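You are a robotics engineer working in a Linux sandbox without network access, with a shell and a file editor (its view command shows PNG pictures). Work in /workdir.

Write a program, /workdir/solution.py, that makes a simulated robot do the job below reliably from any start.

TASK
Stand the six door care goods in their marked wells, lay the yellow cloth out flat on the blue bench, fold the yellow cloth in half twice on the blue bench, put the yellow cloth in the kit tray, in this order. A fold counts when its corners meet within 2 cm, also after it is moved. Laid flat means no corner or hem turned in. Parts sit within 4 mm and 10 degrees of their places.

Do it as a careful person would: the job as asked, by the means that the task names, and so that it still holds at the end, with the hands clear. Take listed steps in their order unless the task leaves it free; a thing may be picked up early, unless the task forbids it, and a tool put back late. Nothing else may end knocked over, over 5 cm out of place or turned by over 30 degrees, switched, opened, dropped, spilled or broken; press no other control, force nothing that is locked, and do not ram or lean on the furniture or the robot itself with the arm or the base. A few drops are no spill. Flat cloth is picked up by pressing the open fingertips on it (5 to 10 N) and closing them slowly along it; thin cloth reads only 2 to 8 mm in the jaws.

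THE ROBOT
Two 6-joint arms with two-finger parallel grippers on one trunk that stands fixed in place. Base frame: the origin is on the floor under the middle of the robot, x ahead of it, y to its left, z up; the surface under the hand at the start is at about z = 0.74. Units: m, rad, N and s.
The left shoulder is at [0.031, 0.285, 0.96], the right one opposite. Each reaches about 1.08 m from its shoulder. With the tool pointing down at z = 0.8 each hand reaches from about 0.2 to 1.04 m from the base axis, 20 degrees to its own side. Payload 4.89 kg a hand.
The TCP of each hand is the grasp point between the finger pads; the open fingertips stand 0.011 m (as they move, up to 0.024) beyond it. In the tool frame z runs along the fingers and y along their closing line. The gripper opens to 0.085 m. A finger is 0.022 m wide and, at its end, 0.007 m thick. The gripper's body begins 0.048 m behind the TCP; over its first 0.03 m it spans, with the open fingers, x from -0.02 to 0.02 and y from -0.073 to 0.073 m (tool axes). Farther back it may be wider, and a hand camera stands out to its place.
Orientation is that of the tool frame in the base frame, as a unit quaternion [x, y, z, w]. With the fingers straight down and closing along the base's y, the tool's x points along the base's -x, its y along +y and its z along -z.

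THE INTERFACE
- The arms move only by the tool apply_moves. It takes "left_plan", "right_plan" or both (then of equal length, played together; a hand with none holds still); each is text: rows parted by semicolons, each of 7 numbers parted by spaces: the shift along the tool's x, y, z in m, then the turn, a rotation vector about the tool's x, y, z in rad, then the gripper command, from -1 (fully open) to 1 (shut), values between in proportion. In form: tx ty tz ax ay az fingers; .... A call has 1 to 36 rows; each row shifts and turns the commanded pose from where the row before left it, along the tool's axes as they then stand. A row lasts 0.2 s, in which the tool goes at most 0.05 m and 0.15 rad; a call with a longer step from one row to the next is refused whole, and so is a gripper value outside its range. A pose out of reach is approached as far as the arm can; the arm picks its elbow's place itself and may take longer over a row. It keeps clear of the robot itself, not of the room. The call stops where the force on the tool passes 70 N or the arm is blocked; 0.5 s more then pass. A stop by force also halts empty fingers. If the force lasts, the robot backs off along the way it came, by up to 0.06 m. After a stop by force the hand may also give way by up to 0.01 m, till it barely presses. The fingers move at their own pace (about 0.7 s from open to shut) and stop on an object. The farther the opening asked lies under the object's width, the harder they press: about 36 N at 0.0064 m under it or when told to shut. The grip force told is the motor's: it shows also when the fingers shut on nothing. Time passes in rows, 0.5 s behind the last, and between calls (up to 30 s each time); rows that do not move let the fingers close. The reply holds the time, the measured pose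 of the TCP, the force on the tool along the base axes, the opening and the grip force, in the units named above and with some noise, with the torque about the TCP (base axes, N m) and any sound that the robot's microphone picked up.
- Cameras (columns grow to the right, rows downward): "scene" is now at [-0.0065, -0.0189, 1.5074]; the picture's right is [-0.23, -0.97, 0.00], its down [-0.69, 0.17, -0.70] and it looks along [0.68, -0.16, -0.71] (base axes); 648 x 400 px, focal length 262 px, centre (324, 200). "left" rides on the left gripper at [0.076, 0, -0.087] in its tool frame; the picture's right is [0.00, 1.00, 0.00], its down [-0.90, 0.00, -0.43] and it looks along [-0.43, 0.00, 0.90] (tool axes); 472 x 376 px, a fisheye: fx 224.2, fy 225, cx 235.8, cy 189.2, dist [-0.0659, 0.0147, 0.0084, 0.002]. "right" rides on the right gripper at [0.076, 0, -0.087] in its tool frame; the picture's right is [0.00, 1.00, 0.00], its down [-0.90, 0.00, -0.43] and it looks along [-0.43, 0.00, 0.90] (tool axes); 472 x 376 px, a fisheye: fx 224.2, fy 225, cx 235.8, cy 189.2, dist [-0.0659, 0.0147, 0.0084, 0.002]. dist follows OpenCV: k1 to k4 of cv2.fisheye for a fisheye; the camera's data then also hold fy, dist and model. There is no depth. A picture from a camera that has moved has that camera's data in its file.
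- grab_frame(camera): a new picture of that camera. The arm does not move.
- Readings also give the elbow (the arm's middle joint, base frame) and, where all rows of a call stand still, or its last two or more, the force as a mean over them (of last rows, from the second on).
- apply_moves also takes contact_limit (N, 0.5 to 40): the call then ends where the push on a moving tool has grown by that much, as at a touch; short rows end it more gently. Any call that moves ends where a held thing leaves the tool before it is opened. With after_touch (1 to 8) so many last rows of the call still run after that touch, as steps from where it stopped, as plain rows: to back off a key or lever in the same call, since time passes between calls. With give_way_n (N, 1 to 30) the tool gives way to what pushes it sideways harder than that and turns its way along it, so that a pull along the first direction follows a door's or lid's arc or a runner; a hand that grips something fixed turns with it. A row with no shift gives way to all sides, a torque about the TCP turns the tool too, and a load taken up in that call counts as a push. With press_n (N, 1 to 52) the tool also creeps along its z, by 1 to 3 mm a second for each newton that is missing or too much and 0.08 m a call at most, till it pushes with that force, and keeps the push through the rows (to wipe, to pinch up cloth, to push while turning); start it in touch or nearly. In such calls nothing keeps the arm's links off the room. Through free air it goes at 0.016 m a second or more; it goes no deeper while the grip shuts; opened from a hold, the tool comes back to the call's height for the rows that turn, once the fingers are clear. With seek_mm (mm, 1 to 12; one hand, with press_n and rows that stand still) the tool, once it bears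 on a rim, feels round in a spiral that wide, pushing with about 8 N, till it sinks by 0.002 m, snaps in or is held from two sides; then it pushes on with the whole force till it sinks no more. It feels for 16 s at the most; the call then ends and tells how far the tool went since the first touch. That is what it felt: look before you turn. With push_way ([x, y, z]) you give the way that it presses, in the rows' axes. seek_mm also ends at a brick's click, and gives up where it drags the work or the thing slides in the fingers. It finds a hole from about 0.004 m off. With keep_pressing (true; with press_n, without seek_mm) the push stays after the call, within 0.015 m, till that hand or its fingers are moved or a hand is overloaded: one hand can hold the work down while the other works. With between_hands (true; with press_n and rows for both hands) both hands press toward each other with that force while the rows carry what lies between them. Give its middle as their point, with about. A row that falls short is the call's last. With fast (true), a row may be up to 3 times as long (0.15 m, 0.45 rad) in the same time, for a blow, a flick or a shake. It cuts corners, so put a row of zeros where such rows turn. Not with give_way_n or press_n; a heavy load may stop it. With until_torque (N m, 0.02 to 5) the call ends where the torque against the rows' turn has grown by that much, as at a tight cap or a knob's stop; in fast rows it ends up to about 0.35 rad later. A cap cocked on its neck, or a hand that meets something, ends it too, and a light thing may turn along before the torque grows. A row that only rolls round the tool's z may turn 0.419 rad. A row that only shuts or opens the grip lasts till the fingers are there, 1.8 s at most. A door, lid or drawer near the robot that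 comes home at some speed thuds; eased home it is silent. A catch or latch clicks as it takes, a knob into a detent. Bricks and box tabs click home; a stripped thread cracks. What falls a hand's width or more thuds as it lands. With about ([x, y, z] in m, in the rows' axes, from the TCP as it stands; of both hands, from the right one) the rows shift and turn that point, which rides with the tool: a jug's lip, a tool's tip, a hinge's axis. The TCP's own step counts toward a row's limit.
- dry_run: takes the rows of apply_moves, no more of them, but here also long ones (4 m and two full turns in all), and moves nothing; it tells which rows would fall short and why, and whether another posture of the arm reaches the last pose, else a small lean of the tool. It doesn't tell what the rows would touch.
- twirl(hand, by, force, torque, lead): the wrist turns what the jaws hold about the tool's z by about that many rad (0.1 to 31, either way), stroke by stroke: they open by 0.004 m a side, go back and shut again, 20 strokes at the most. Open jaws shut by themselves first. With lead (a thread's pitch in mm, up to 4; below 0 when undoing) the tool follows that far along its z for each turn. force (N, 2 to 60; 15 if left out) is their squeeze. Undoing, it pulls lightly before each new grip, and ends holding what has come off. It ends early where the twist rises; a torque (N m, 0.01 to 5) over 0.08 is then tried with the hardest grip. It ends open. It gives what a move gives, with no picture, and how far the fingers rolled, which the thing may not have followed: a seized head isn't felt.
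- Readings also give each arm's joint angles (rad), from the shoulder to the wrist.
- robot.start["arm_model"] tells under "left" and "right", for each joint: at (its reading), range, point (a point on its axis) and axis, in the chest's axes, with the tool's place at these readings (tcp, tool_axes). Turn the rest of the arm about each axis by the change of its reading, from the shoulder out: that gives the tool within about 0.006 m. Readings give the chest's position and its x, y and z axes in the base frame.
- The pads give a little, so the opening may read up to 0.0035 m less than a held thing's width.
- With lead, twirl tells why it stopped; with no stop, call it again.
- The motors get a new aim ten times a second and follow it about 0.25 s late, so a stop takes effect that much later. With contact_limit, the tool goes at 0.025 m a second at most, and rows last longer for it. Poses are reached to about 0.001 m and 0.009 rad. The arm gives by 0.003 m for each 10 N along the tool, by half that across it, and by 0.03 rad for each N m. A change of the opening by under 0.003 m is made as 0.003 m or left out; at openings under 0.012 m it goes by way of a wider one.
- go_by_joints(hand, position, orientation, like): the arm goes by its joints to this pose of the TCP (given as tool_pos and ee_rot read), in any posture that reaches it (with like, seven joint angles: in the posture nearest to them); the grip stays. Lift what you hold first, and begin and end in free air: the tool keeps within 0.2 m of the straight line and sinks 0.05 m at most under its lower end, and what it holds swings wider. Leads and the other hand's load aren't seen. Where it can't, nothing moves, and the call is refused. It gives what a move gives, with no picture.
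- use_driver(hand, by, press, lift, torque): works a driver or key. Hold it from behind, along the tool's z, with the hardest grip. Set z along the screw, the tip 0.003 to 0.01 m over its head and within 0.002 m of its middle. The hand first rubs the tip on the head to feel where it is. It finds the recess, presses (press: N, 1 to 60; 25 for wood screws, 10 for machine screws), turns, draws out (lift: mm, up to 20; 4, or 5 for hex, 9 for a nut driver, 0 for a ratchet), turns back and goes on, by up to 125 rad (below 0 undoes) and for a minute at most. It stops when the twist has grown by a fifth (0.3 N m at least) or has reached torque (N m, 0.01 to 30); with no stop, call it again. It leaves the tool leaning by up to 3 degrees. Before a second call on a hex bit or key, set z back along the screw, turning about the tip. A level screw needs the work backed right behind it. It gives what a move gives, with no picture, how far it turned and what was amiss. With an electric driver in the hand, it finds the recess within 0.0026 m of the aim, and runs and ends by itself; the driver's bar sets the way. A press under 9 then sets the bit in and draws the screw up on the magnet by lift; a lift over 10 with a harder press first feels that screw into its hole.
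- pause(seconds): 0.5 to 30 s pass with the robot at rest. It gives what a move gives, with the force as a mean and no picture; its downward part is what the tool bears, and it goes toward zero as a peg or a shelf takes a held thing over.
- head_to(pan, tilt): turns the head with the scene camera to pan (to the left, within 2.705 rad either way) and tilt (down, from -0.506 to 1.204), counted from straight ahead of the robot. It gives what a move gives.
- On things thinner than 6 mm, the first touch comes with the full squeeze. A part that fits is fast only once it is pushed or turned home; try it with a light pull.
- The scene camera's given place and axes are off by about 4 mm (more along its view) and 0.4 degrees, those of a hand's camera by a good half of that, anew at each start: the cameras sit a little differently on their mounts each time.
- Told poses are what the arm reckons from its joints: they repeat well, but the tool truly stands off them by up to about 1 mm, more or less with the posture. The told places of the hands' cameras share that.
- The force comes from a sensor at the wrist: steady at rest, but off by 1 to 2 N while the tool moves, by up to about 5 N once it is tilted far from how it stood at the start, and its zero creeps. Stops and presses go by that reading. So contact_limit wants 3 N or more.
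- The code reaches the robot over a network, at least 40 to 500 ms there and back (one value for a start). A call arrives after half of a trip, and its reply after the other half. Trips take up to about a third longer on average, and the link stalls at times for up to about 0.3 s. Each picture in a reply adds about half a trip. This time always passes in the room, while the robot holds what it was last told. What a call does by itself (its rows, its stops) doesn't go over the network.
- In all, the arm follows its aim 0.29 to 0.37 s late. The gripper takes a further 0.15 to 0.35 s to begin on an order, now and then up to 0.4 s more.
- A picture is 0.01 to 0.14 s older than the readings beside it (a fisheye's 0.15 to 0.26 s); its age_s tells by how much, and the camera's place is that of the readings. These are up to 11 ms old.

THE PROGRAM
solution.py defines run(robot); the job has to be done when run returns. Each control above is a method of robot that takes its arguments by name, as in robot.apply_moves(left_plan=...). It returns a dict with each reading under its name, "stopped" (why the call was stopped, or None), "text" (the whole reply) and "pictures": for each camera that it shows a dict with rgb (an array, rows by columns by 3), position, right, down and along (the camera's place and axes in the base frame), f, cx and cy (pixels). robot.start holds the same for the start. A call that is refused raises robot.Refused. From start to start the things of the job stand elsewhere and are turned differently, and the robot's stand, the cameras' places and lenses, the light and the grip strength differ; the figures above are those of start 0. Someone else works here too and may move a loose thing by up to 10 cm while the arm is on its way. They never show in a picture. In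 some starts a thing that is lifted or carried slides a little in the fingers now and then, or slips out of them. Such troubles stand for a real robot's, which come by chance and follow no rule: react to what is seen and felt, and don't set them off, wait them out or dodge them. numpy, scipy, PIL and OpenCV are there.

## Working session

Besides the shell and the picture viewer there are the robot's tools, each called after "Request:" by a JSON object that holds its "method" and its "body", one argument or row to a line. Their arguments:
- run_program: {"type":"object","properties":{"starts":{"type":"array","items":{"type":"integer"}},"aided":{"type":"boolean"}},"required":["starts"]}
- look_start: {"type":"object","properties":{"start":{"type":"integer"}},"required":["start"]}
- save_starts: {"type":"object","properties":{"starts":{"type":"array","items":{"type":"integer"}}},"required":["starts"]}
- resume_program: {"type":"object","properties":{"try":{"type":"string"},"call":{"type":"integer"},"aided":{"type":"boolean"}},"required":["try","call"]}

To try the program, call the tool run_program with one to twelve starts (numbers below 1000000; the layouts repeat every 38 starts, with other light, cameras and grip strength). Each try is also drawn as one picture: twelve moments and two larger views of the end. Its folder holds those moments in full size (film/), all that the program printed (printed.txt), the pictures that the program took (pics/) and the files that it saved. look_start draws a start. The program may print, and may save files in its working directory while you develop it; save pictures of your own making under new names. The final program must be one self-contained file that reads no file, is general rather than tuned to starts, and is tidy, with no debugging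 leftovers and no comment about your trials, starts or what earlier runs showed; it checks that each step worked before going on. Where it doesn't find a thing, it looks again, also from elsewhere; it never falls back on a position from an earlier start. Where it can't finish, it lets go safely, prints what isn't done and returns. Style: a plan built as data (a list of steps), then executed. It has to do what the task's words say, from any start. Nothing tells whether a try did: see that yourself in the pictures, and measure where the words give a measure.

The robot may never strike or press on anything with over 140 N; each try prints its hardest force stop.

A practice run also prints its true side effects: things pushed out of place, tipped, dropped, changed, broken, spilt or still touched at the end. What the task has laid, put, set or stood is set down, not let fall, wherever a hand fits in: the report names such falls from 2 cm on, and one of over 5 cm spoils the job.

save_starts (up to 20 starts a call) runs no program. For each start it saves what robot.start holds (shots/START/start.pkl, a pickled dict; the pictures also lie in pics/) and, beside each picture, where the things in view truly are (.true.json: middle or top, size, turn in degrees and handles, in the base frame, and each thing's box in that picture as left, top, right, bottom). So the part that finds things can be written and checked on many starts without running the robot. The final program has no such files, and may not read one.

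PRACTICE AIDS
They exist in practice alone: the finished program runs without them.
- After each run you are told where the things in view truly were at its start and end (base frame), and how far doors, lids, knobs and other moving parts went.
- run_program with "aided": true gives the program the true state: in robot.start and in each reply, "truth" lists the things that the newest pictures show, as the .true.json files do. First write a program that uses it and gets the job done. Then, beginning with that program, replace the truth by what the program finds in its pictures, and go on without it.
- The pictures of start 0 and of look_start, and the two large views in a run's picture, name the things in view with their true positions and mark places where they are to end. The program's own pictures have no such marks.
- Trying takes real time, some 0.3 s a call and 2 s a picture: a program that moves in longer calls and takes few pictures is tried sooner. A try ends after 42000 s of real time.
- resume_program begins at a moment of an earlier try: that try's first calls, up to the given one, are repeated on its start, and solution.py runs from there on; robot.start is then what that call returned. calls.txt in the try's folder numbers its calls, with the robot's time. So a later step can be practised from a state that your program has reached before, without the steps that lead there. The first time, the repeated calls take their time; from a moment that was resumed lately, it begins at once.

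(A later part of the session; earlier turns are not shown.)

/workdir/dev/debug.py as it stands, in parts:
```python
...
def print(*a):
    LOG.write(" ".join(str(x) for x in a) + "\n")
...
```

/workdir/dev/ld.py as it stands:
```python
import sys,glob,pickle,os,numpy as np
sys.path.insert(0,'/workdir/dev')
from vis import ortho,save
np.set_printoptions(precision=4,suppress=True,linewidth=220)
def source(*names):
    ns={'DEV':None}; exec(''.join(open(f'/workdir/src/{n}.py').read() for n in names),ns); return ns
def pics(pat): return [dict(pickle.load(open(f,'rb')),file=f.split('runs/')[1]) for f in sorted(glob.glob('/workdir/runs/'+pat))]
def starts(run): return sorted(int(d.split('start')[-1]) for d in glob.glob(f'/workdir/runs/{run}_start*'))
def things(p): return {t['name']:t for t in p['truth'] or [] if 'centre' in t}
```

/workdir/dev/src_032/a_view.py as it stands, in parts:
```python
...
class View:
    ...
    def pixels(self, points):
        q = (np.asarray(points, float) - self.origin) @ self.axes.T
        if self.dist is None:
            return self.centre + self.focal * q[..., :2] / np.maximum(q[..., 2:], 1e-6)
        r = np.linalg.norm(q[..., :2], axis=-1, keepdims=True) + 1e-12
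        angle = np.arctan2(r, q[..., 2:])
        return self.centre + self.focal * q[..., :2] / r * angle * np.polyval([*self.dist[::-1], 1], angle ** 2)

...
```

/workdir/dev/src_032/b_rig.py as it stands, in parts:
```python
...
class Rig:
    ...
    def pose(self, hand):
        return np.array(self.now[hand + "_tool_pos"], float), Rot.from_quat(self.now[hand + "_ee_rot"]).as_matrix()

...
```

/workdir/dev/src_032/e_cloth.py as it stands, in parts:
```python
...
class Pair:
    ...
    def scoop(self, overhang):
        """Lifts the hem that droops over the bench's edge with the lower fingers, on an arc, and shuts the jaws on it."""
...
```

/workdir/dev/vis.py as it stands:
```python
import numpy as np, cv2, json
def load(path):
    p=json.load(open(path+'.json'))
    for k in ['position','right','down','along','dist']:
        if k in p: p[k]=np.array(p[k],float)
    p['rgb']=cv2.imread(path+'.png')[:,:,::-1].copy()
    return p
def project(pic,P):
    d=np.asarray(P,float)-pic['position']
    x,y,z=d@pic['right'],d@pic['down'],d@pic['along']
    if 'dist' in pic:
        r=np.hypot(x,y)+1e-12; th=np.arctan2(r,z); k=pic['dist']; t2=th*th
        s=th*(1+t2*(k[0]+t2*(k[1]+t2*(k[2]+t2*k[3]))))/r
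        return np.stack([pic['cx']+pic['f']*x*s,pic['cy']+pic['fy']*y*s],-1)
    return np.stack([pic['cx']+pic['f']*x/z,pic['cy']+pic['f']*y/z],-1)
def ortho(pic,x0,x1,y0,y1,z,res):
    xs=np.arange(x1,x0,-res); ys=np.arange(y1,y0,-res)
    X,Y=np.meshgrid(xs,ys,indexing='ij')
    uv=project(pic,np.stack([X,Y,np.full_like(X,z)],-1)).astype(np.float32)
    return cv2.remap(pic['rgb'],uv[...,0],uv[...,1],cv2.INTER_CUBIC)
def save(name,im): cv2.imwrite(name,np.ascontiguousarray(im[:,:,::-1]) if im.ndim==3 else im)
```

```bash
cd /workdir; cat dev/flat.py dev/corners.py; grep -n -E "^(==|CLOTH|OUTLINE|CLOSE|BITE|BELOW|lay|fold)" runs/032_start65/log.txt | sed -n '/== spread/,$p' | cut -c1-260
```

```text
import sys,glob,re,numpy as np
# flat.py RUN... : how far each true corner is from the best square at the last spread look
for run in sys.argv[1:]:
  for d in sorted(glob.glob(f'/workdir/runs/{run}_start*'),key=lambda d:int(d.split('start')[-1])):
    L=open(d+'/log.txt').read().split('\n'); idx=[i for i,l in enumerate(L) if re.match(r'CLOTH r\d* ',l)]
    if not idx: continue
    m=re.match(r'CLOTH (\S+) (\[\[.*\]\]) (\S+) (\S+)',L[idx[-1]]); K=np.array(eval(m[2]))
    K=np.array([K[np.argmax(K[:,0]*sx+K[:,1]*sy)] for sx,sy in ((-1,1),(1,1),(1,-1),(-1,-1))])
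    b=re.search(r'blunt (\[[^\]]*\])',L[idx[-1]+1]); 
    side=np.linalg.norm(np.roll(K,-1,0)-K,axis=1)*1000; dg=np.linalg.norm(K[:2]-K[2:],axis=1)*1000
    print(run,d.split('start')[-1],m[4],'z',((K[:,2]-.741)*1000).round(),'sides',side.round(),'diag',dg.round(),'blunt',(np.array(b[1][1:-1].split(),float)*1000).round() if b else '')
import sys,glob,pickle; sys.path.insert(0,'/workdir/dev')
from vis import *
# corners.py RUN starts : the last spread picture's four corners
rows=[]
for s in sys.argv[2].split(','):
    p=pickle.load(open(sorted(glob.glob(f'/workdir/runs/{sys.argv[1]}_start{s}/d*_r_*.pkl'))[-1],'rb'))
    K=np.array([t for t in p['truth'] if t['name']=='yellow cloth'][0]['own_corners']); row=[]
    for sx,sy in ((-1,1),(1,1),(1,-1),(-1,-1)):
        c=K[np.argmax(K[:,0]*sx+K[:,1]*sy)]; m=c[:2]-.012*np.array([sx,sy])
        im=ortho(p,m[0]-.04,m[0]+.04,m[1]-.04,m[1]+.04,.742,.0005)[:160,:160].copy(); cv2.circle(im,(int((m[1]+.04-c[1])/.0005),int((m[0]+.04-c[0])/.0005)),2,(255,0,0),-1)
        cv2.putText(im,f"{s} z{(c[2]-.741)*1000:.0f}",(2,12),0,.45,(255,255,255),1); row.append(im)
    rows.append(np.hstack(row))
while len(rows)%2: rows.append(rows[0]*0)
save('/workdir/pics/m.png',np.vstack([np.hstack(rows[i:i+2]) for i in range(0,len(rows),2)]))
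435:== spread
437:CLOTH spread [[0.784, 0.017, 0.741], [0.748, -0.043, 0.748], [0.925, -0.131, 0.742], [0.91, -0.011, 0.741]] 0.792 0.3
438:OUTLINE area 0.315 len [0.2413 0.1458 0.1521 0.1638] blunt [0.0284 0.0132 0.0069 0.0171] waves [0.0148 0.0885 0.0057 0.081 ] corners [[0.757, 0.043], [0.979, -0.051], [0.926, -0.187], [0.791, -0.117]]
439:== g
441:CLOTH g [[0.784, 0.017, 0.741], [0.748, -0.043, 0.748], [0.925, -0.131, 0.742], [0.91, -0.011, 0.741]] 0.792 0.3
442:OUTLINE area 0.296 len [0.2322 0.1427 0.1357 0.1675] blunt [0.0253 0.0143 0.0074 0.0116] waves [0.0123 0.0094 0.0054 0.078 ] corners [[0.757, 0.033], [0.972, -0.053], [0.922, -0.187], [0.799, -0.129]]
454:== r
456:CLOTH r [[0.872, -0.035, 0.742], [0.905, -0.162, 0.78], [0.694, -0.184, 0.742], [0.682, -0.013, 0.741]] 0.78 0.46
457:OUTLINE area 0.464 len [0.191  0.1445 0.2543 0.2214] blunt [0.0072 0.0027 0.0044 0.0148] waves [0.0892 0.013  0.0052 0.1065] corners [[0.681, -0.008], [0.871, -0.022], [0.932, -0.153], [0.69, -0.229]]
458:== g
464:CLOTH gdrag [[0.839, -0.01, 0.765], [0.796, -0.17, 0.775], [0.575, -0.147, 0.739], [0.574, 0.017, 0.735]] 0.776 0.55
470:BITE 0.006458886232299611 0.5844588862322996
471:CLOTH gbit [[0.839, -0.01, 0.765], [0.797, -0.17, 0.775], [0.579, -0.146, 0.753], [0.576, 0.017, 0.754]] 0.775 0.55
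478:== r
480:CLOTH r [[0.598, 0.035, 0.741], [0.597, -0.201, 0.741], [0.891, -0.173, 0.741], [0.895, 0.031, 0.741]] 0.76 0.84
481:OUTLINE area 0.868 len [0.2901 0.2434 0.2918 0.2597] blunt [0.002  0.0011 0.0029 0.0062] waves [0.0013 0.0039 0.0042 0.0031] corners [[0.6, 0.034], [0.89, 0.033], [0.89, -0.211], [0.599, -0.225]]
482:== g
498:== r
500:CLOTH r [[0.685, 0.041, 0.75], [0.884, 0.038, 0.749], [0.88, -0.232, 0.744], [0.702, -0.253, 0.741]] 0.775 0.69
501:OUTLINE area 0.703 len [0.207  0.2922 0.2019 0.29  ] blunt [0.0019 0.0025 0.0087 0.0027] waves [0.1371 0.0096 0.0015 0.0016] corners [[0.682, 0.039], [0.889, 0.055], [0.902, -0.237], [0.7, -0.25]]
502:lay the cloth out flat: the cloth does not lie flat yet
503:== spread
505:CLOTH spread [[0.685, 0.041, 0.75], [0.884, 0.038, 0.749], [0.88, -0.232, 0.744], [0.702, -0.253, 0.741]] 0.775 0.69
506:OUTLINE area 0.709 len [0.2104 0.2897 0.2015 0.2913] blunt [0.0027 0.0037 0.0057 0.0029] waves [0.1359 0.0076 0.0015 0.0017] corners [[0.681, 0.041], [0.891, 0.053], [0.9, -0.237], [0.699, -0.25]]
508:CLOTH spread [[0.685, 0.041, 0.75], [0.884, 0.038, 0.749], [0.88, -0.232, 0.744], [0.702, -0.253, 0.741]] 0.775 0.69
509:OUTLINE area 0.702 len [0.2073 0.2923 0.2013 0.2897] blunt [0.0017 0.002  0.0077 0.0025] waves [0.1372 0.0096 0.0014 0.0015] corners [[0.681, 0.039], [0.888, 0.055], [0.901, -0.237], [0.7, -0.25]]
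510:== g
516:CLOTH gdrag [[0.578, 0.044, 0.732], [0.776, 0.027, 0.748], [0.754, -0.242, 0.744], [0.578, -0.25, 0.731]] 0.775 0.69
522:BITE 0.011859412086189224 0.5868594120861892
523:CLOTH gbit [[0.578, 0.044, 0.755], [0.776, 0.027, 0.748], [0.754, -0.242, 0.744], [0.578, -0.25, 0.754]] 0.775 0.69
529:== r
531:CLOTH r [[0.893, 0.059, 0.741], [0.604, 0.04, 0.752], [0.609, -0.243, 0.75], [0.899, -0.235, 0.747]] 0.752 0.99
532:OUTLINE area 1.01 len [0.2909 0.293  0.2953 0.2905] blunt [0.0035 0.0013 0.0009 0.004 ] waves [0.0018 0.0023 0.0009 0.004 ] corners [[0.599, 0.049], [0.889, 0.058], [0.898, -0.235], [0.602, -0.242]]
533:== close
535:CLOTH close [[0.893, 0.059, 0.741], [0.604, 0.04, 0.752], [0.609, -0.243, 0.75], [0.899, -0.235, 0.747]] 0.752 0.99
536:CLOTH close [[0.893, 0.059, 0.741], [0.604, 0.04, 0.752], [0.609, -0.243, 0.75], [0.899, -0.235, 0.747]] 0.752 0.99
537:CLOSE [[0.6067, 0.0401], [0.6094, -0.2404]] [0.0049 0.001 ]
538:== fold
539:== gf1
545:CLOTH gdrag [[0.868, 0.054, 0.742], [0.579, 0.04, 0.734], [0.575, -0.242, 0.748], [0.867, -0.242, 0.747]] 0.748 0.99
551:BITE 0.011859412086189224 0.5868594120861892
552:CLOTH gbit [[0.868, 0.054, 0.742], [0.58, 0.039, 0.736], [0.58, -0.241, 0.754], [0.867, -0.242, 0.747]] 0.754 0.99
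553:fold the cloth in half: a hand has missed the cloth or a layer of it
554:== fold
560:CLOTH fold [[0.868, 0.054, 0.742], [0.58, 0.04, 0.735], [0.576, -0.242, 0.746], [0.867, -0.242, 0.747]] 0.747 0.99
561:OUTLINE area 0.996 len [0.2821 0.2929 0.2969 0.291 ] blunt [0.0049 0.0002 0.001  0.0057] waves [0.003  0.002  0.001  0.0054] corners [[0.583, 0.051], [0.865, 0.053], [0.866, -0.24], [0.569, -0.24]]
562:== gback
569:CLOTH gback [[0.903, 0.054, 0.742], [0.613, 0.04, 0.754], [0.61, -0.243, 0.747], [0.902, -0.242, 0.746]] 0.754 1.0
570:OUTLINE area 1.013 len [0.2926 0.2924 0.2937 0.2921] blunt [0.0049 0.0002 0.0004 0.0039] waves [0.0018 0.003  0.001  0.0036] corners [[0.607, 0.051], [0.9, 0.053], [0.9, -0.24], [0.606, -0.241]]
571:== gf1
577:CLOTH gdrag [[0.866, 0.053, 0.742], [0.575, 0.04, 0.735], [0.569, -0.242, 0.743], [0.862, -0.244, 0.746]] 0.746 0.99
583:BITE 0.014859412086189223 0.5868594120861892
584:CLOTH gbit [[0.865, 0.053, 0.742], [0.58, 0.033, 0.752], [0.574, -0.242, 0.755], [0.862, -0.244, 0.746]] 0.755 0.98
589:CLOTH gf1 [[0.607, 0.069, 0.743], [0.649, 0.037, 0.803], [0.643, -0.237, 0.808], [0.593, -0.227, 0.741]] 0.808 0.53
590:BELOW [0.608 0.066] due [0.604 0.056]
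591:CLOTH gf1 [[0.607, 0.069, 0.743], [0.649, 0.037, 0.803], [0.643, -0.237, 0.808], [0.593, -0.227, 0.741]] 0.808 0.53
592:BELOW [ 0.594 -0.225] due [ 0.604 -0.236]
599:== fold1
601:CLOTH fold1 [[0.606, 0.069, 0.744], [0.612, 0.053, 0.748], [0.595, -0.229, 0.743], [0.593, -0.227, 0.741]] 0.753 0.51
602:OUTLINE area 0.506 len [0.1461 0.2961 0.1448 0.2915] blunt [0.0004 0.0033 0.0033 0.0008] waves [0.003  0.0021 0.0012 0.0013] corners [[0.605, 0.065], [0.751, 0.062], [0.74, -0.234], [0.595, -0.226]]
603:== lengthwise
604:== gturn
610:CLOTH gdrag [[0.577, 0.068, 0.728], [0.578, 0.052, 0.744], [0.572, -0.23, 0.741], [0.574, -0.228, 0.73]] 0.749 0.49
616:BITE 0.011859412086189224 0.5868594120861892
617:CLOTH gbit [[0.574, 0.066, 0.756], [0.581, 0.047, 0.753], [0.575, -0.229, 0.755], [0.573, -0.227, 0.756]] 0.759 0.49
625:== fold1t
627:CLOTH fold1t [[0.593, -0.129, 0.745], [0.607, -0.116, 0.745], [0.889, -0.124, 0.742], [0.889, -0.127, 0.741]] 0.751 0.53
628:OUTLINE area 0.513 len [0.2977 0.1465 0.2905 0.1475] blunt [0.003  0.0023 0.0022 0.0009] waves [0.0009 0.0022 0.0012 0.002 ] corners [[0.592, 0.019], [0.889, 0.02], [0.885, -0.127], [0.595, -0.129]]
629:== fold
630:== gf2
636:CLOTH gdrag [[0.567, -0.128, 0.737], [0.585, -0.115, 0.741], [0.865, -0.128, 0.742], [0.865, -0.132, 0.741]] 0.75 0.51
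642:BITE 0.010458886232299609 0.5844588862322996
643:CLOTH gbit [[0.573, -0.127, 0.756], [0.585, -0.112, 0.751], [0.865, -0.128, 0.742], [0.865, -0.132, 0.741]] 0.759 0.51
648:CLOTH gf2 [[0.644, -0.128, 0.807], [0.657, -0.113, 0.799], [0.612, -0.145, 0.741], [0.612, -0.142, 0.744]] 0.811 0.28
649:BELOW [ 0.6    -0.0021] due [0.604  0.0199]
650:CLOTH gf2 [[0.644, -0.128, 0.807], [0.657, -0.113, 0.799], [0.612, -0.145, 0.741], [0.612, -0.142, 0.744]] 0.811 0.28
651:BELOW [ 0.613  -0.1426] due [ 0.604  -0.1276]
658:== fold2
660:CLOTH fold2 [[0.608, -0.147, 0.744], [0.622, -0.132, 0.744], [0.612, -0.145, 0.741], [0.612, -0.143, 0.743]] 0.753 0.26
661:OUTLINE area 0.261 len [0.1509 0.1474 0.1494 0.1451] blunt [0.0011 0.0016 0.0015 0.0011] waves [0.0016 0.0008 0.001  0.0008] corners [[0.594, -0.002], [0.744, 0.017], [0.757, -0.129], [0.609, -0.146]]
662:== back
664:CLOTH back [[0.608, -0.147, 0.744], [0.622, -0.132, 0.744], [0.612, -0.145, 0.741], [0.612, -0.143, 0.743]] 0.753 0.26
679:CLOTH back [[0.608, -0.147, 0.744], [0.622, -0.132, 0.744], [0.612, -0.145, 0.741], [0.612, -0.143, 0.743]] 0.753 0.26
682:== stow
683:== gstow
689:CLOTH gdrag [[0.568, -0.141, 0.74], [0.584, -0.129, 0.744], [0.574, -0.14, 0.733], [0.572, -0.138, 0.739]] 0.753 0.26
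695:BITE 0.013458886232299612 0.5844588862322996
696:CLOTH gbit [[0.571, -0.14, 0.756], [0.584, -0.128, 0.75], [0.576, -0.139, 0.753], [0.575, -0.136, 0.754]] 0.762 0.24
702:CLOTH gslid [[0.685, -0.403, 0.751], [0.701, -0.391, 0.75], [0.686, -0.401, 0.747], [0.686, -0.399, 0.749]] 0.761 0.25
707:== end
709:CLOTH end [[0.685, -0.403, 0.751], [0.701, -0.391, 0.75], [0.686, -0.401, 0.747], [0.686, -0.399, 0.749]] 0.761 0.25
710:OUTLINE area 0.245 len [0.1449 0.1443 0.141  0.1431] blunt [0.0016 0.0005 0.0016 0.0008] waves [0.0038 0.0007 0.001  0.0021] corners [[0.687, -0.26], [0.832, -0.259], [0.829, -0.403], [0.688, -0.403]]
711:== final
712:CLOTH final [[0.685, -0.403, 0.751], [0.701, -0.391, 0.75], [0.686, -0.401, 0.747], [0.686, -0.399, 0.749]] 0.761 0.25
```

```bash
cd /workdir; cat dev/raw.py; ls runs/032_start65/ | grep -E "close|gdrag|gbit|_r_" ; python dev/flat.py 027 032; cat > dev/closev.py <<'E'
import sys; sys.path.insert(0,'/workdir/dev')
from ld import *
import cv2
# closev.py RUN starts : the close looks at the near corners
rows=[]
for s in sys.argv[2].split(','):
    P=pics(f'{sys.argv[1]}_start{s}/d*_close_*.pkl')+pics(f'{sys.argv[1]}_start{s}/d*_smoothed_*.pkl'); P.sort(key=lambda p:p['file'])
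    for p in P:
        hand='left' if 'left' in p['file'] else 'right'; tcp=np.array(p['now'][hand+'_tool_pos'])
        if tcp[2]>.95: continue
        K=np.array([t for t in p['truth'] if t['name']=='yellow cloth'][0]['own_corners']); sy=1 if hand=='left' else -1
        c=K[np.argmax(-K[:,0]+K[:,1]*sy)]; m=c[:2]+.012*np.array([1,-sy])
        im=ortho(p,m[0]-.04,m[0]+.04,m[1]-.04,m[1]+.04,.742,.0004)[:200,:200].copy(); cv2.circle(im,(int((m[1]+.04-c[1])/.0004),int((m[0]+.04-c[0])/.0004)),2,(255,0,0),-1)
        cv2.putText(im,f"{s} {p['file'].split('/')[1][1:8]} z{(c[2]-.741)*1000:.0f}",(2,12),0,.45,(255,255,255),1); rows.append(im)
while len(rows)%6: rows.append(rows[0]*0)
save('/workdir/pics/m.png',np.vstack([np.hstack(rows[i:i+6]) for i in range(0,len(rows),6)]))
E
python dev/closev.py 032 65,67,69,70,73,58
```

```text
import sys,pickle,glob,numpy as np,cv2
# raw.py scale per file... : montage of raw pictures (pkl or png) -> pics/m.png
s=float(sys.argv[1]); per=int(sys.argv[2]); ims=[]
for f in sys.argv[3:]:
    im=pickle.load(open(f,'rb'))['rgb'][...,:3][...,::-1].copy() if f.endswith('pkl') else cv2.imread(f)
    im=cv2.resize(im,(int(472*s),int(376*s)),interpolation=cv2.INTER_AREA if s<1 else cv2.INTER_CUBIC)
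    cv2.putText(im,f.split('start')[-1][:28],(3,14),0,.45,(0,255,255),1); ims.append(im)
while len(ims)%per: ims.append(0*ims[0])
cv2.imwrite('/workdir/pics/m.png',np.vstack([np.hstack(ims[i:i+per]) for i in range(0,len(ims),per)]))
d049_r_right.pkl
d050_gdrag_right.pkl
d051_gbit_right.pkl
d052_r_right.pkl
d053_r_right.pkl
d056_gdrag_right.pkl
d057_gbit_right.pkl
d058_r_right.pkl
d059_close_left.pkl
d060_close_right.pkl
d061_gdrag_right.pkl
d062_gbit_right.pkl
d065_gdrag_right.pkl
d066_gbit_right.pkl
d070_gdrag_right.pkl
d071_gbit_right.pkl
d073_gdrag_right.pkl
d074_gbit_right.pkl
d080_gdrag_right.pkl
d081_gbit_right.pkl
027 40 0.98 z [0. 1. 0. 0.] sides [292. 293. 292. 285.] diag [412. 410.] blunt [6. 3. 2. 3.]
027 42 0.99 z [0. 1. 0. 0.] sides [291. 292. 294. 281.] diag [411. 408.] blunt [5. 4. 0. 6.]
027 44 0.99 z [14.  0.  4.  6.] sides [284. 294. 292. 292.] diag [402. 419.] blunt [1. 1. 2. 4.]
027 46 0.99 z [3. 1. 0. 5.] sides [293. 294. 292. 280.] diag [414. 405.] blunt [2. 4. 1. 7.]
027 47 0.99 z [0. 1. 1. 0.] sides [295. 290. 294. 290.] diag [415. 412.] blunt [5. 4. 2. 5.]
027 48 1.0 z [4. 1. 0. 0.] sides [282. 277. 296. 296.] diag [416. 397.] blunt [2. 9. 2. 2.]
027 49 0.98 z [0. 7. 1. 1.] sides [288. 285. 296. 288.] diag [410. 408.] blunt [5. 2. 1. 4.]
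027 50 0.98 z [ 0.  0.  0. 12.] sides [291. 293. 284. 279.] diag [407. 404.] blunt [8. 4. 0. 6.]
027 51 1.0 z [ 0.  0.  0. 11.] sides [297. 292. 288. 276.] diag [418. 397.] blunt [ 2.  5.  1. 10.]
027 52 0.24 z [164.   0.   0.   7.] sides [249.   0. 170. 219.] diag [249. 170.] blunt [  2.  46. 132.   6.]
027 53 0.98 z [ 7. 10.  0.  2.] sides [289. 292. 292. 288.] diag [415. 405.] blunt [4. 1. 2. 6.]
027 57 0.99 z [1. 0. 0. 6.] sides [294. 293. 295. 280.] diag [413. 409.] blunt [5. 3. 0. 5.]
032 58 1.0 z [2. 5. 1. 0.] sides [292. 292. 296. 294.] diag [412. 419.] blunt [4. 1. 1. 3.]
032 60 0.98 z [2. 0. 2. 2.] sides [290. 287. 290. 289.] diag [408. 409.] blunt [3. 6. 1. 6.]
032 62 0.98 z [0. 0. 0. 1.] sides [295. 294. 293. 285.] diag [414. 411.] blunt [5. 4. 1. 4.]
032 63 0.99 z [0. 5. 2. 3.] sides [292. 287. 289. 288.] diag [410. 407.] blunt [5. 2. 1. 6.]
032 64 0.99 z [ 5. 15.  7.  0.] sides [286. 286. 294. 296.] diag [414. 407.] blunt [1. 4. 4. 3.]
032 65 0.99 z [11.  0.  6.  9.] sides [290. 294. 290. 283.] diag [403. 415.] blunt [4. 1. 1. 4.]
032 67 1.0 z [0. 0. 3. 0.] sides [297. 294. 295. 294.] diag [421. 413.] blunt [2. 4. 2. 3.]
032 68 1.0 z [9. 1. 1. 0.] sides [291. 291. 294. 291.] diag [413. 413.] blunt [1. 2. 3. 4.]
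032 69 0.98 z [ 0.  0.  0. 14.] sides [293. 294. 291. 284.] diag [414. 408.] blunt [6. 2. 1. 2.]
032 70 0.99 z [0. 0. 3. 6.] sides [277. 292. 293. 290.] diag [403. 412.] blunt [14.  6.  2.  3.]
032 72 0.98 z [0. 0. 0. 2.] sides [295. 293. 292. 280.] diag [414. 406.] blunt [4. 3. 1. 9.]
032 73 0.99 z [ 2.  0.  0. 11.] sides [294. 295. 284. 279.] diag [414. 400.] blunt [ 6.  3.  1. 10.]
```

View /workdir/pics/m.png

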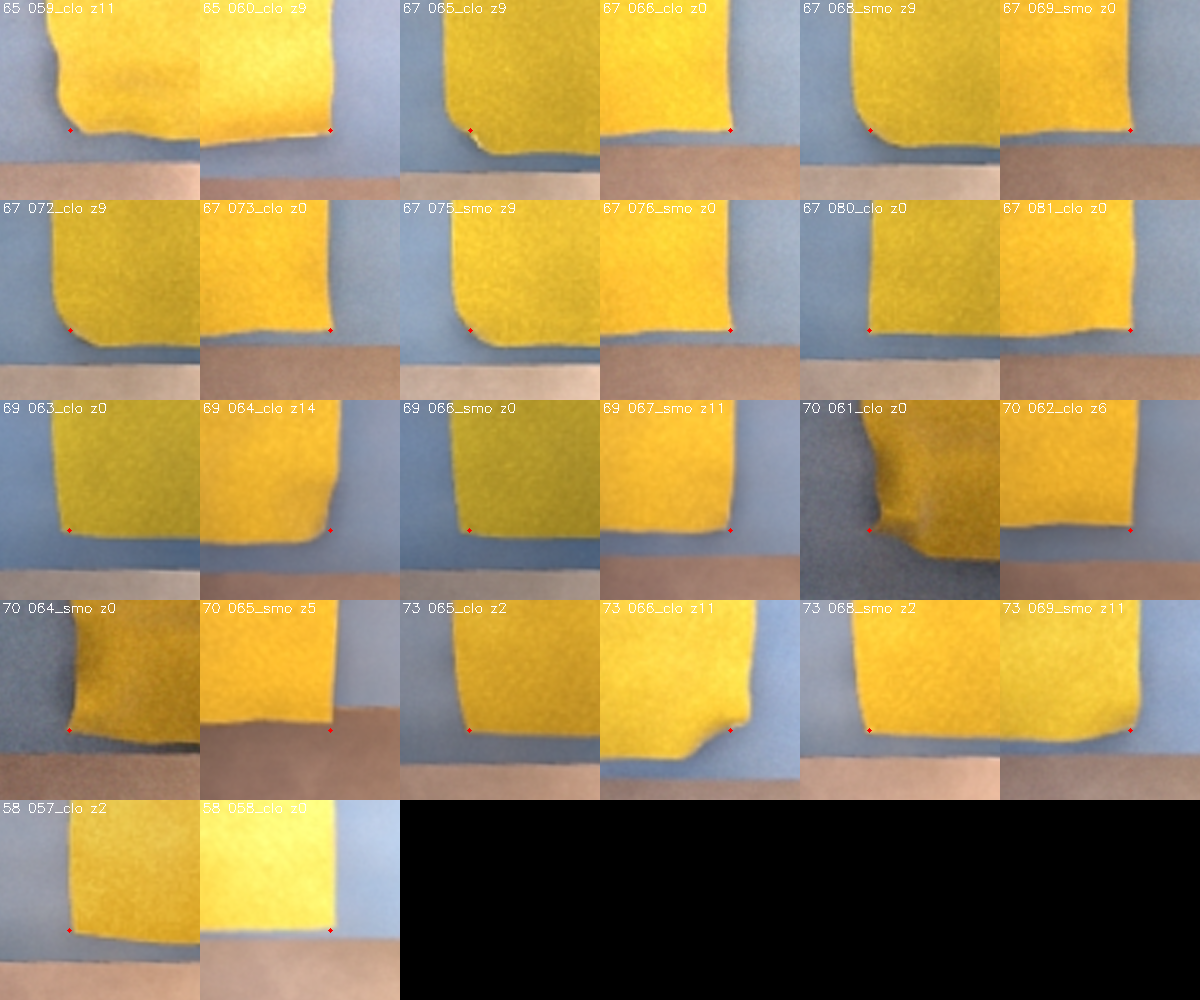

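```bash
cd /workdir; python - <<'E'
import sys; sys.path.insert(0,'/workdir/dev')
from ld import *
import cv2
rows=[]
for f in ['d058_r_right','d059_close_left','d061_gdrag_right','d062_gbit_right','d063*','d064*','d065_gdrag_right','d066_gbit_right']:
    p=pics(f'032_start65/{f}.pkl')[0]
    K=np.array([t for t in p['truth'] if t['name']=='yellow cloth'][0]['own_corners']); c=K[1]
    n=source('a_view'); v=n['View'](p); u=v.pixels(c); u0,v0=np.round(u).astype(int)
    im=np.pad(p['rgb'][...,:3],((60,60),(60,60),(0,0)))[v0+60-35:v0+60+35,u0+60-35:u0+60+35]
    im=cv2.resize(im,(280,280),interpolation=cv2.INTER_CUBIC); cv2.circle(im,(140,140),2,(255,0,0),-1); cv2.putText(im,p['file'][-22:-4],(2,12),0,.45,(255,255,255),1); rows.append(im)
save('/workdir/pics/m.png',np.vstack([np.hstack(rows[i:i+4]) for i in range(0,len(rows),4)]))
E
sed -n 538,600p runs/032_start65/log.txt | cut -c1-250 | grep -v -E "^(CLOTH|OUTLINE)"
```

```text
== fold
== gf1
  t=682.2 l [0.6308 0.0323 0.7948] e0.9 w=0.0000 g=16.4 F=[-0.1, -0.4, 0.2] r [ 0.6377 -0.223   0.7941] e0.5 w=0.0000 g=17.2 F=[-0.4, 0.0, -0.1]   (3s)
  t=683.5 l [0.6318 0.0327 0.7659] e0.9 w=0.0000 g=16.8 F=[-0.4, -0.4, 0.3] r [ 0.6367 -0.2229  0.766 ] e0.6 w=0.0000 g=18.2 F=[-0.6, 0.3, -0.3]   (4s)
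  t=684.9 l [0.632  0.0327 0.7653] e0.6 w=0.0000 g=16.2 F=[-0.8, -0.2, 4.9] r [ 0.637 -0.223  0.765] e1.0 w=0.0000 g=18.2 F=[-1.9, -0.2, 6.5] {'press_n': 4}  (8s)
  t=686.2 l [0.6054 0.0324 0.7652] e0.5 w=0.0000 g=16.5 F=[0.7, -0.2, 3.2] r [ 0.6049 -0.223   0.7654] e1.2 w=0.0000 g=17.8 F=[1.2, -0.1, 3.5] {'press_n': 4}  (9s)
  t=687.5 l [0.6036 0.0332 0.8125] e1.6 w=0.0000 g=16.4 F=[-0.1, -0.9, -0.5] r [ 0.6026 -0.2237  0.8112] e3.2 w=0.0000 g=17.8 F=[-0.2, 0.0, -1.2]   (6s)
  t=691.9 l [0.538  0.0359 0.7401] e0.7 w=0.0604 g=0.0 F=[1.1, -1.2, -3.4] r [ 0.5388 -0.226   0.7415] e0.9 w=0.0596 g=0.1 F=[1.7, 0.9, 0.8]   (4s)
  t=693.4 l [0.5842 0.0354 0.7401] e1.1 w=0.0604 g=0.1 F=[0.6, -1.9, -3.5] r [ 0.5839 -0.2264  0.7401] e0.8 w=0.0596 g=0.1 F=[1.1, 1.0, 1.0]   (3s)
  t=695.5 l [0.5797 0.036  0.7794] e0.7 w=0.0604 g=0.1 F=[1.0, -1.3, -3.8] r [ 0.5796 -0.2262  0.7791] e0.5 w=0.0596 g=0.0 F=[1.4, 0.9, 0.7]   (7s)
  t=697.8 l [0.5645 0.0354 0.7599] e0.8 w=0.0136 g=0.2 F=[1.2, -1.6, -4.0] r [ 0.5658 -0.2261  0.7604] e0.7 w=0.0140 g=0.1 F=[1.7, 0.6, 1.1]   (10s)
  t=699.6 l [0.5645 0.0354 0.7599] e0.0 w=0.0000 g=18.1 F=[1.2, -1.5, -4.2] r [ 0.5658 -0.226   0.7604] e0.1 w=0.0016 g=21.6 F=[1.7, 1.1, 1.0]   (8s)
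BITE 0.011859412086189224 0.5868594120861892
fold the cloth in half: a hand has missed the cloth or a layer of it
== fold
  t=702.7 l [0.5645 0.0354 0.7599] e0.0 w=0.0300 g=0.0 F=[1.2, -1.7, -3.5] r [ 0.5658 -0.226   0.7604] e0.0 w=0.0296 g=0.2 F=[1.9, 1.2, 1.1]   (10s)
  t=704.2 l [0.5193 0.036  0.7798] e1.0 w=0.0300 g=0.0 F=[1.4, -2.1, -3.5] r [ 0.5195 -0.2258  0.7813] e0.8 w=0.0296 g=0.1 F=[2.0, 1.1, 0.5]   (4s)
  t=706.4 l [0.5194 0.036  0.7798] e0.1 w=0.0400 g=0.0 F=[1.5, -1.8, -3.3] r [ 0.5195 -0.2258  0.7812] e0.1 w=0.0396 g=0.0 F=[2.0, 0.7, 0.2]   (2s)
  t=707.7 l [0.5187 0.0363 0.8302] e0.9 w=0.0400 g=0.0 F=[1.1, -1.5, -4.2] r [ 0.5194 -0.2265  0.8308] e0.8 w=0.0396 g=0.0 F=[1.3, 0.8, 0.3]   (2s)
  t=710.9 l [0.5998 0.1794 0.9607] e0.9 w=0.0512 g=0.1 F=[-0.2, -0.6, 0.0] r [ 0.6993 -0.0909  1.0311] e1.6 w=0.0853 g=0.1 F=[-0.2, 0.1, -1.1]   (4s)
== gback
  t=715.6 l [0.8416 0.0301 0.7934] e1.2 w=0.0000 g=17.8 F=[-0.5, -0.5, 0.3] r [ 0.8395 -0.2203  0.7941] e0.6 w=0.0000 g=17.4 F=[-0.1, -0.1, -0.3]   (6s)
  t=716.9 l [0.8415 0.0312 0.7659] e0.5 w=0.0000 g=18.2 F=[-0.1, -0.3, -0.4] r [ 0.84   -0.2202  0.7657] e0.4 w=0.0000 g=17.4 F=[-0.4, 0.3, -0.6]   (4s)
  t=718.2 l [0.842  0.0311 0.7654] e0.7 w=0.0000 g=18.2 F=[-1.3, 0.3, 6.9] r [ 0.8403 -0.2202  0.7652] e0.6 w=0.0000 g=17.3 F=[-2.1, -0.3, 6.4] {'press_n': 4}  (7s)
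  t=719.6 l [0.8779 0.0301 0.7653] e1.0 w=0.0000 g=17.8 F=[-1.5, -0.6, 4.4] r [ 0.8755 -0.2202  0.7653] e0.8 w=0.0000 g=17.1 F=[-2.4, -0.3, 4.7] {'press_n': 4}  (8s)
  t=720.9 l [0.8781 0.032  0.8115] e2.7 w=0.0000 g=17.7 F=[-0.4, -0.5, -0.9] r [ 0.8761 -0.2201  0.8111] e2.9 w=0.0000 g=17.4 F=[-0.1, 0.3, -1.4]   (4s)
  t=723.6 l [0.6007 0.1801 0.9591] e1.1 w=0.0504 g=0.0 F=[-0.1, -0.4, -0.3] r [ 0.7003 -0.09    1.0304] e0.5 w=0.0853 g=0.0 F=[0.0, 0.2, -0.9]   (4s)
== gf1
  t=727.7 l [0.6429 0.0336 0.7945] e0.6 w=0.0000 g=17.1 F=[-0.5, -0.4, 0.3] r [ 0.6439 -0.223   0.7937] e0.6 w=0.0000 g=16.2 F=[-0.7, 0.4, -0.1]   (4s)
  t=729.1 l [0.6431 0.0337 0.7659] e0.3 w=0.0000 g=16.6 F=[-0.2, -0.1, 0.1] r [ 0.6446 -0.2228  0.7668] e1.2 w=0.0000 g=16.5 F=[-0.4, 0.5, -0.4]   (4s)
  t=730.4 l [0.643  0.0334 0.7654] e0.6 w=0.0000 g=17.1 F=[-1.1, 0.1, 5.0] r [ 0.6441 -0.2229  0.7651] e1.8 w=0.0000 g=16.2 F=[-1.2, 0.0, 6.0] {'press_n': 4}  (7s)
  t=731.9 l [0.6054 0.033  0.7653] e1.6 w=0.0000 g=16.3 F=[0.9, -0.2, 2.9] r [ 0.6052 -0.2227  0.7651] e0.8 w=0.0000 g=16.1 F=[1.0, -0.1, 4.2] {'press_n': 4}  (10s)
  t=733.3 l [0.6026 0.034  0.8117] e2.7 w=0.0000 g=16.3 F=[-0.1, -0.6, -0.7] r [ 0.6033 -0.2226  0.8123] e1.8 w=0.0000 g=16.5 F=[-0.1, 0.2, -1.2]   (7s)
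  t=737.6 l [0.5386 0.0363 0.741 ] e0.4 w=0.0604 g=0.2 F=[0.8, -1.6, -3.3] r [ 0.5382 -0.2251  0.7406] e0.5 w=0.0596 g=0.1 F=[1.5, 0.7, 1.2]   (4s)
  t=739.2 l [0.5836 0.0371 0.7401] e0.9 w=0.0604 g=0.0 F=[1.2, -1.5, -3.5] r [ 0.5842 -0.2265  0.7409] e1.3 w=0.0596 g=0.1 F=[1.3, 1.0, 0.6]   (2s)
  t=741.3 l [0.5804 0.0358 0.7795] e1.2 w=0.0604 g=0.2 F=[1.2, -1.9, -3.7] r [ 0.5795 -0.2249  0.7788] e0.7 w=0.0596 g=0.0 F=[1.3, 0.5, 0.8]   (6s)
  t=743.6 l [0.5649 0.0365 0.7597] e0.5 w=0.0136 g=0.0 F=[1.9, -1.6, -4.1] r [ 0.5647 -0.2258  0.7598] e0.6 w=0.0140 g=0.0 F=[1.9, 0.8, 1.1]   (13s)
  t=746.0 l [0.565  0.0366 0.7597] e0.1 w=0.0020 g=21.9 F=[1.7, -1.6, -3.9] r [ 0.5647 -0.2258  0.7597] e0.1 w=0.0016 g=21.6 F=[1.6, 0.8, 0.9]   (14s)
BITE 0.014859412086189223 0.5868594120861892
  t=749.9 l [0.6981 0.0417 1.0951] e2.3 w=0.0020 g=21.5 F=[-0.2, -0.7, -0.5] r [ 0.7    -0.2204  1.094 ] e0.6 w=0.0016 g=22.1 F=[-0.5, 0.1, -1.0]   (17s)
  t=754.3 l [0.8051 0.0421 0.8189] e1.6 w=0.0020 g=21.8 F=[-0.2, -1.0, -0.3] r [ 0.8042 -0.2223  0.8188] e1.3 w=0.0016 g=22.1 F=[-0.7, 0.4, -0.6]   (39s)
  t=756.0 l [0.8654 0.0409 0.8139] e0.8 w=0.0020 g=22.5 F=[-0.2, -1.2, -0.1] r [ 0.8659 -0.2203  0.8136] e0.8 w=0.0016 g=21.1 F=[-0.8, 0.3, -0.7]   (15s)
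  t=759.5 l [0.6337 0.0409 0.8121] e0.6 w=0.0020 g=22.5 F=[1.3, -1.9, -3.4] r [ 0.6331 -0.2211  0.8136] e1.7 w=0.0016 g=22.0 F=[1.5, 0.7, 1.5]   (30s)
BELOW [0.608 0.066] due [0.604 0.056]
BELOW [ 0.594 -0.225] due [ 0.604 -0.236]
  t=764.0 l [0.601  0.052  0.7717] e0.5 w=0.0020 g=21.9 F=[1.7, -1.9, -3.4] r [ 0.5882 -0.2093  0.7717] e0.2 w=0.0016 g=22.1 F=[1.5, 0.5, 0.9]   (21s)
  t=765.7 l [0.601  0.0519 0.7716] e0.1 w=0.0120 g=0.1 F=[1.6, -1.7, -3.6] r [ 0.5882 -0.2093  0.7715] e0.2 w=0.0116 g=0.2 F=[1.5, 0.7, 1.2]   (12s)
  t=767.2 l [0.5563 0.0544 0.7942] e0.5 w=0.0120 g=0.1 F=[1.4, -1.8, -3.7] r [ 0.5435 -0.2072  0.7937] e0.2 w=0.0116 g=0.0 F=[1.5, 1.0, 0.5]   (6s)
  t=769.2 l [0.5563 0.0544 0.7942] e0.0 w=0.0400 g=0.1 F=[1.4, -1.7, -3.5] r [ 0.5435 -0.2072  0.7937] e0.0 w=0.0396 g=0.1 F=[1.5, 1.0, 0.6]   (3s)
  t=770.5 l [0.556  0.0543 0.8443] e0.3 w=0.0400 g=0.0 F=[1.2, -2.0, -4.1] r [ 0.5439 -0.2071  0.8443] e0.7 w=0.0396 g=0.0 F=[1.3, 0.4, 0.0]   (2s)
  t=773.0 l [0.5996 0.0506 0.9422] e1.0 w=0.0400 g=0.0 F=[-0.1, -0.8, 0.1] r [ 0.6009 -0.2302  0.9414] e0.9 w=0.0396 g=0.0 F=[-0.8, 0.1, -0.7]   (4s)
== fold1
  t=775.9 l [0.6003 0.1803 0.9593] e0.8 w=0.0500 g=0.1 F=[0.1, -1.0, 0.0] r [ 0.6601 -0.0904  1.0299] e0.4 w=0.0853 g=0.0 F=[-0.9, 0.1, -0.6]   (4s)
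```

View /workdir/pics/m.png

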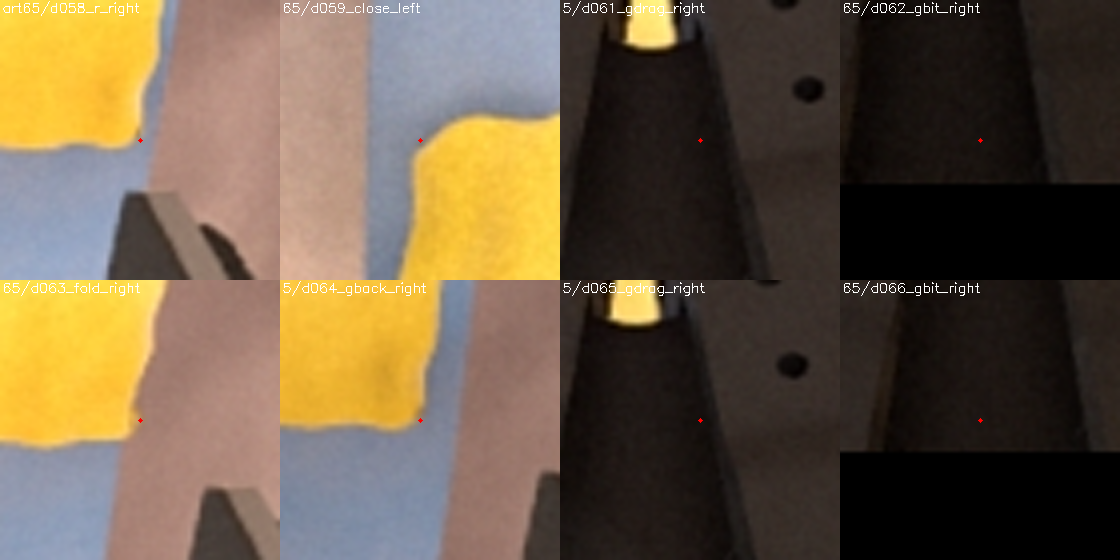

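```bash
cd /workdir; cat > dev/scoop.py <<'E'
import sys,glob,re,numpy as np
# scoop.py RUN... : near corners before the drag, after it, in the jaws, and afterwards (single layer scoops)
for run in sys.argv[1:]:
  for d in sorted(glob.glob(f'/workdir/runs/{run}_start*'),key=lambda d:int(d.split('start')[-1])):
    L=open(d+'/log.txt').read().split('\n'); C=[]; stage=None
    for i,l in enumerate(L):
        if l.startswith('== '): stage=l[3:]
        m=re.match(r'CLOTH (\S+) (\[\[.*\]\]) (\S+) (\S+)',l)
        if m: C.append((i,m[1],np.array(eval(m[2]))*1000,float(m[4]),stage))
    for j,(i,t,K,o,stage) in enumerate(C):
        if t!='gbit' or stage not in('g','gf1') or C[j-2][3]<.9: continue
        w=re.findall(r'\[([^\]]*)\] e\S+ w=(\S+)',L[i-2]); B,D=C[j-2][2],C[j-1][2]; A=next((c for c in C[j+1:] if c[1] in('r','fold1','fold','spread')),None)
        for side,sy in ((0,1),(1,-1)):
            k=np.argmax(-B[:,0]+sy*B[:,1]); tcp=np.array(w[side][0].split(),float)*1000
            dist=np.sort(np.linalg.norm(B-B[k],axis=1))[1:]
            out=f"{run} {d.split('start')[-1]:>2} {stage:3} {'LR'[side]} bench z{B[k,2]-741:3.0f} diag{dist[2]-414:4.0f} | drag x{D[k,0]-590:4.0f} z{D[k,2]-741:4.0f} | jaws x{K[k,0]-tcp[0]:3.0f} y{sy*(K[k,1]-tcp[1]):3.0f} z{K[k,2]-tcp[2]:3.0f} w{float(w[side][1])*1e4:3.0f} | "
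            if A:
                dd=np.sort(np.linalg.norm(A[2]-A[2][k],axis=1))
                out+=f"gap {dd[1]:.0f}" if A[1]=='fold1' else f"{A[1]} z{A[2][k,2]-741:.0f} diag{dd[3]-414:.0f}"
            print(out)
E
python dev/scoop.py 024 027 032 | sort -k1,1 -s | awk '{print}' | grep -v -E "bench z +[0-3] diag +-?[0-5] .* w 1[2-7] \| (gap [0-9]$|r z[0-4] )"; python dev/scoop.py 024 027 032 | wc -l
```

```text
024  1 gf1 L bench z  2 diag  -4 | drag x -10 z -11 | jaws x 19 y 12 z -9 w 11 | gap 11
024  1 gf1 R bench z  9 diag  -5 | drag x -15 z   7 | jaws x 14 y 16 z -6 w 16 | gap 6
024  3 gf1 R bench z  7 diag  -6 | drag x -14 z   2 | jaws x 18 y 11 z -7 w 15 | gap 6
024 17 gf1 L bench z  5 diag   2 | drag x -11 z -12 | jaws x 18 y 14 z -9 w 15 | gap 2
024 17 gf1 R bench z  6 diag  -5 | drag x -14 z  -3 | jaws x 15 y 14 z -7 w 15 | gap 6
024 18 gf1 L bench z  6 diag  -2 | drag x -17 z   5 | jaws x 12 y 14 z -5 w 15 | gap 4
024 21 gf1 R bench z  1 diag  -6 | drag x -18 z  -3 | jaws x  8 y 13 z -3 w 16 | gap 3
024 33 g   R bench z  8 diag-106 | drag x -13 z   2 | jaws x 19 y 12 z -8 w 17 | r z1 diag-4
027 42 gf1 R bench z  0 diag  -6 | drag x -10 z -13 | jaws x 11 y 11 z -6 w 16 | gap 8
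027 44 gf1 L bench z 14 diag -12 | drag x -11 z   8 | jaws x 21 y 14 z-10 w 16 | gap 13
027 44 gf1 R bench z  6 diag   5 | drag x -20 z   1 | jaws x 10 y 16 z -5 w 16 | gap 5
027 46 gf1 R bench z  5 diag  -9 | drag x -17 z  -3 | jaws x 11 y 10 z -6 w 17 | gap 6
027 48 g   L bench z  7 diag -21 | drag x  -6 z  -1 | jaws x 26 y -5 z-12 w 16 | r z1 diag-17
027 48 gf1 L bench z  4 diag   2 | drag x -17 z  -7 | jaws x  9 y 14 z -4 w 16 | gap 22
027 48 gf1 R bench z  0 diag -17 | drag x -17 z  -9 | jaws x  9 y 16 z -4 w 13 | gap 5
027 49 gf1 L bench z  0 diag  -4 | drag x -17 z  -3 | jaws x 12 y 12 z -5 w 18 | gap 5
027 49 gf1 R bench z  1 diag  -6 | drag x -17 z  -6 | jaws x 12 y 14 z -5 w 18 | gap 3
027 50 gf1 L bench z  0 diag  -7 | drag x -10 z -11 | jaws x 11 y  2 z -6 w 16 | gap 7
027 50 gf1 R bench z 12 diag -10 | drag x -12 z   6 | jaws x 15 y 18 z -7 w 16 | gap 9
027 51 gf1 R bench z 11 diag -17 | drag x -12 z   8 | jaws x 22 y -0 z-10 w 15 | gap 22
027 53 gf1 L bench z  7 diag   1 | drag x -15 z   3 | jaws x 16 y 12 z -6 w 16 | gap 8
027 53 gf1 R bench z  2 diag  -9 | drag x -16 z   1 | jaws x 11 y  8 z -5 w 16 | gap 8
027 57 gf1 R bench z  6 diag  -5 | drag x -17 z  -1 | jaws x 13 y 10 z -6 w 16 | gap 11
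032 58 g   L bench z  0 diag  -1 | drag x -13 z -13 | jaws x  8 y 12 z -4 w 16 | r z5 diag5
032 58 g   R bench z  0 diag -17 | drag x -12 z  -3 | jaws x 16 y 11 z -7 w 16 | r z1 diag-2
032 60 gf1 L bench z  2 diag  -6 | drag x -17 z   0 | jaws x 14 y 15 z -6 w 17 | gap 2
032 62 gf1 R bench z  1 diag  -3 | drag x -14 z  -3 | jaws x 15 y 14 z -6 w 16 | gap 10
032 63 gf1 R bench z  3 diag  -7 | drag x -14 z   0 | jaws x 14 y 13 z -6 w 16 | gap 3
032 64 gf1 L bench z  5 diag   0 | drag x -17 z   2 | jaws x 12 y 16 z -5 w 14 | gap 4
032 64 gf1 R bench z  0 diag  -7 | drag x -16 z  -7 | jaws x 11 y 16 z -4 w 14 | gap 4
032 65 gf1 L bench z 11 diag -11 | drag x -11 z  -7 | jaws x 16 y  4 z-24 w  0 | fold z-6 diag-11
032 65 gf1 R bench z  9 diag   1 | drag x -15 z   7 | jaws x 14 y 15 z -6 w 16 | fold z5 diag2
032 65 gf1 L bench z 13 diag -10 | drag x -15 z  -6 | jaws x 15 y -4 z -8 w 20 | gap 18
032 65 gf1 R bench z  6 diag   3 | drag x -21 z   2 | jaws x  9 y 16 z -5 w 16 | gap 3
032 67 g   L bench z  0 diag -11 | drag x -16 z  -5 | jaws x 12 y 12 z -5 w 16 | r z0 diag6
032 67 g   R bench z  0 diag -24 | drag x -14 z  -5 | jaws x 13 y 17 z -5 w 16 | r z5 diag-12
032 67 g   L bench z  9 diag  -8 | drag x -16 z   6 | jaws x 12 y  6 z -5 w 16 | r z0 diag-1
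032 67 g   R bench z  0 diag   6 | drag x -14 z -10 | jaws x  9 y 16 z -4 w 16 | r z3 diag7
032 67 gf1 L bench z  0 diag   7 | drag x -17 z -10 | jaws x  9 y 16 z -4 w 16 | gap 4
032 68 gf1 L bench z  9 diag  -1 | drag x -20 z   0 | jaws x  7 y 14 z -3 w 16 | gap 4
032 69 gf1 R bench z 11 diag  -1 | drag x -20 z   3 | jaws x  8 y 16 z -4 w 16 | gap 12
032 70 gf1 R bench z  5 diag  -1 | drag x -19 z   2 | jaws x 10 y 13 z -5 w 15 | gap 1
032 72 gf1 R bench z  2 diag  -8 | drag x -14 z  -3 | jaws x 14 y 11 z -6 w 16 | gap 10
032 73 gf1 R bench z 11 diag  -4 | drag x -17 z   3 | jaws x 10 y 18 z -5 w 15 | gap 6
82
```

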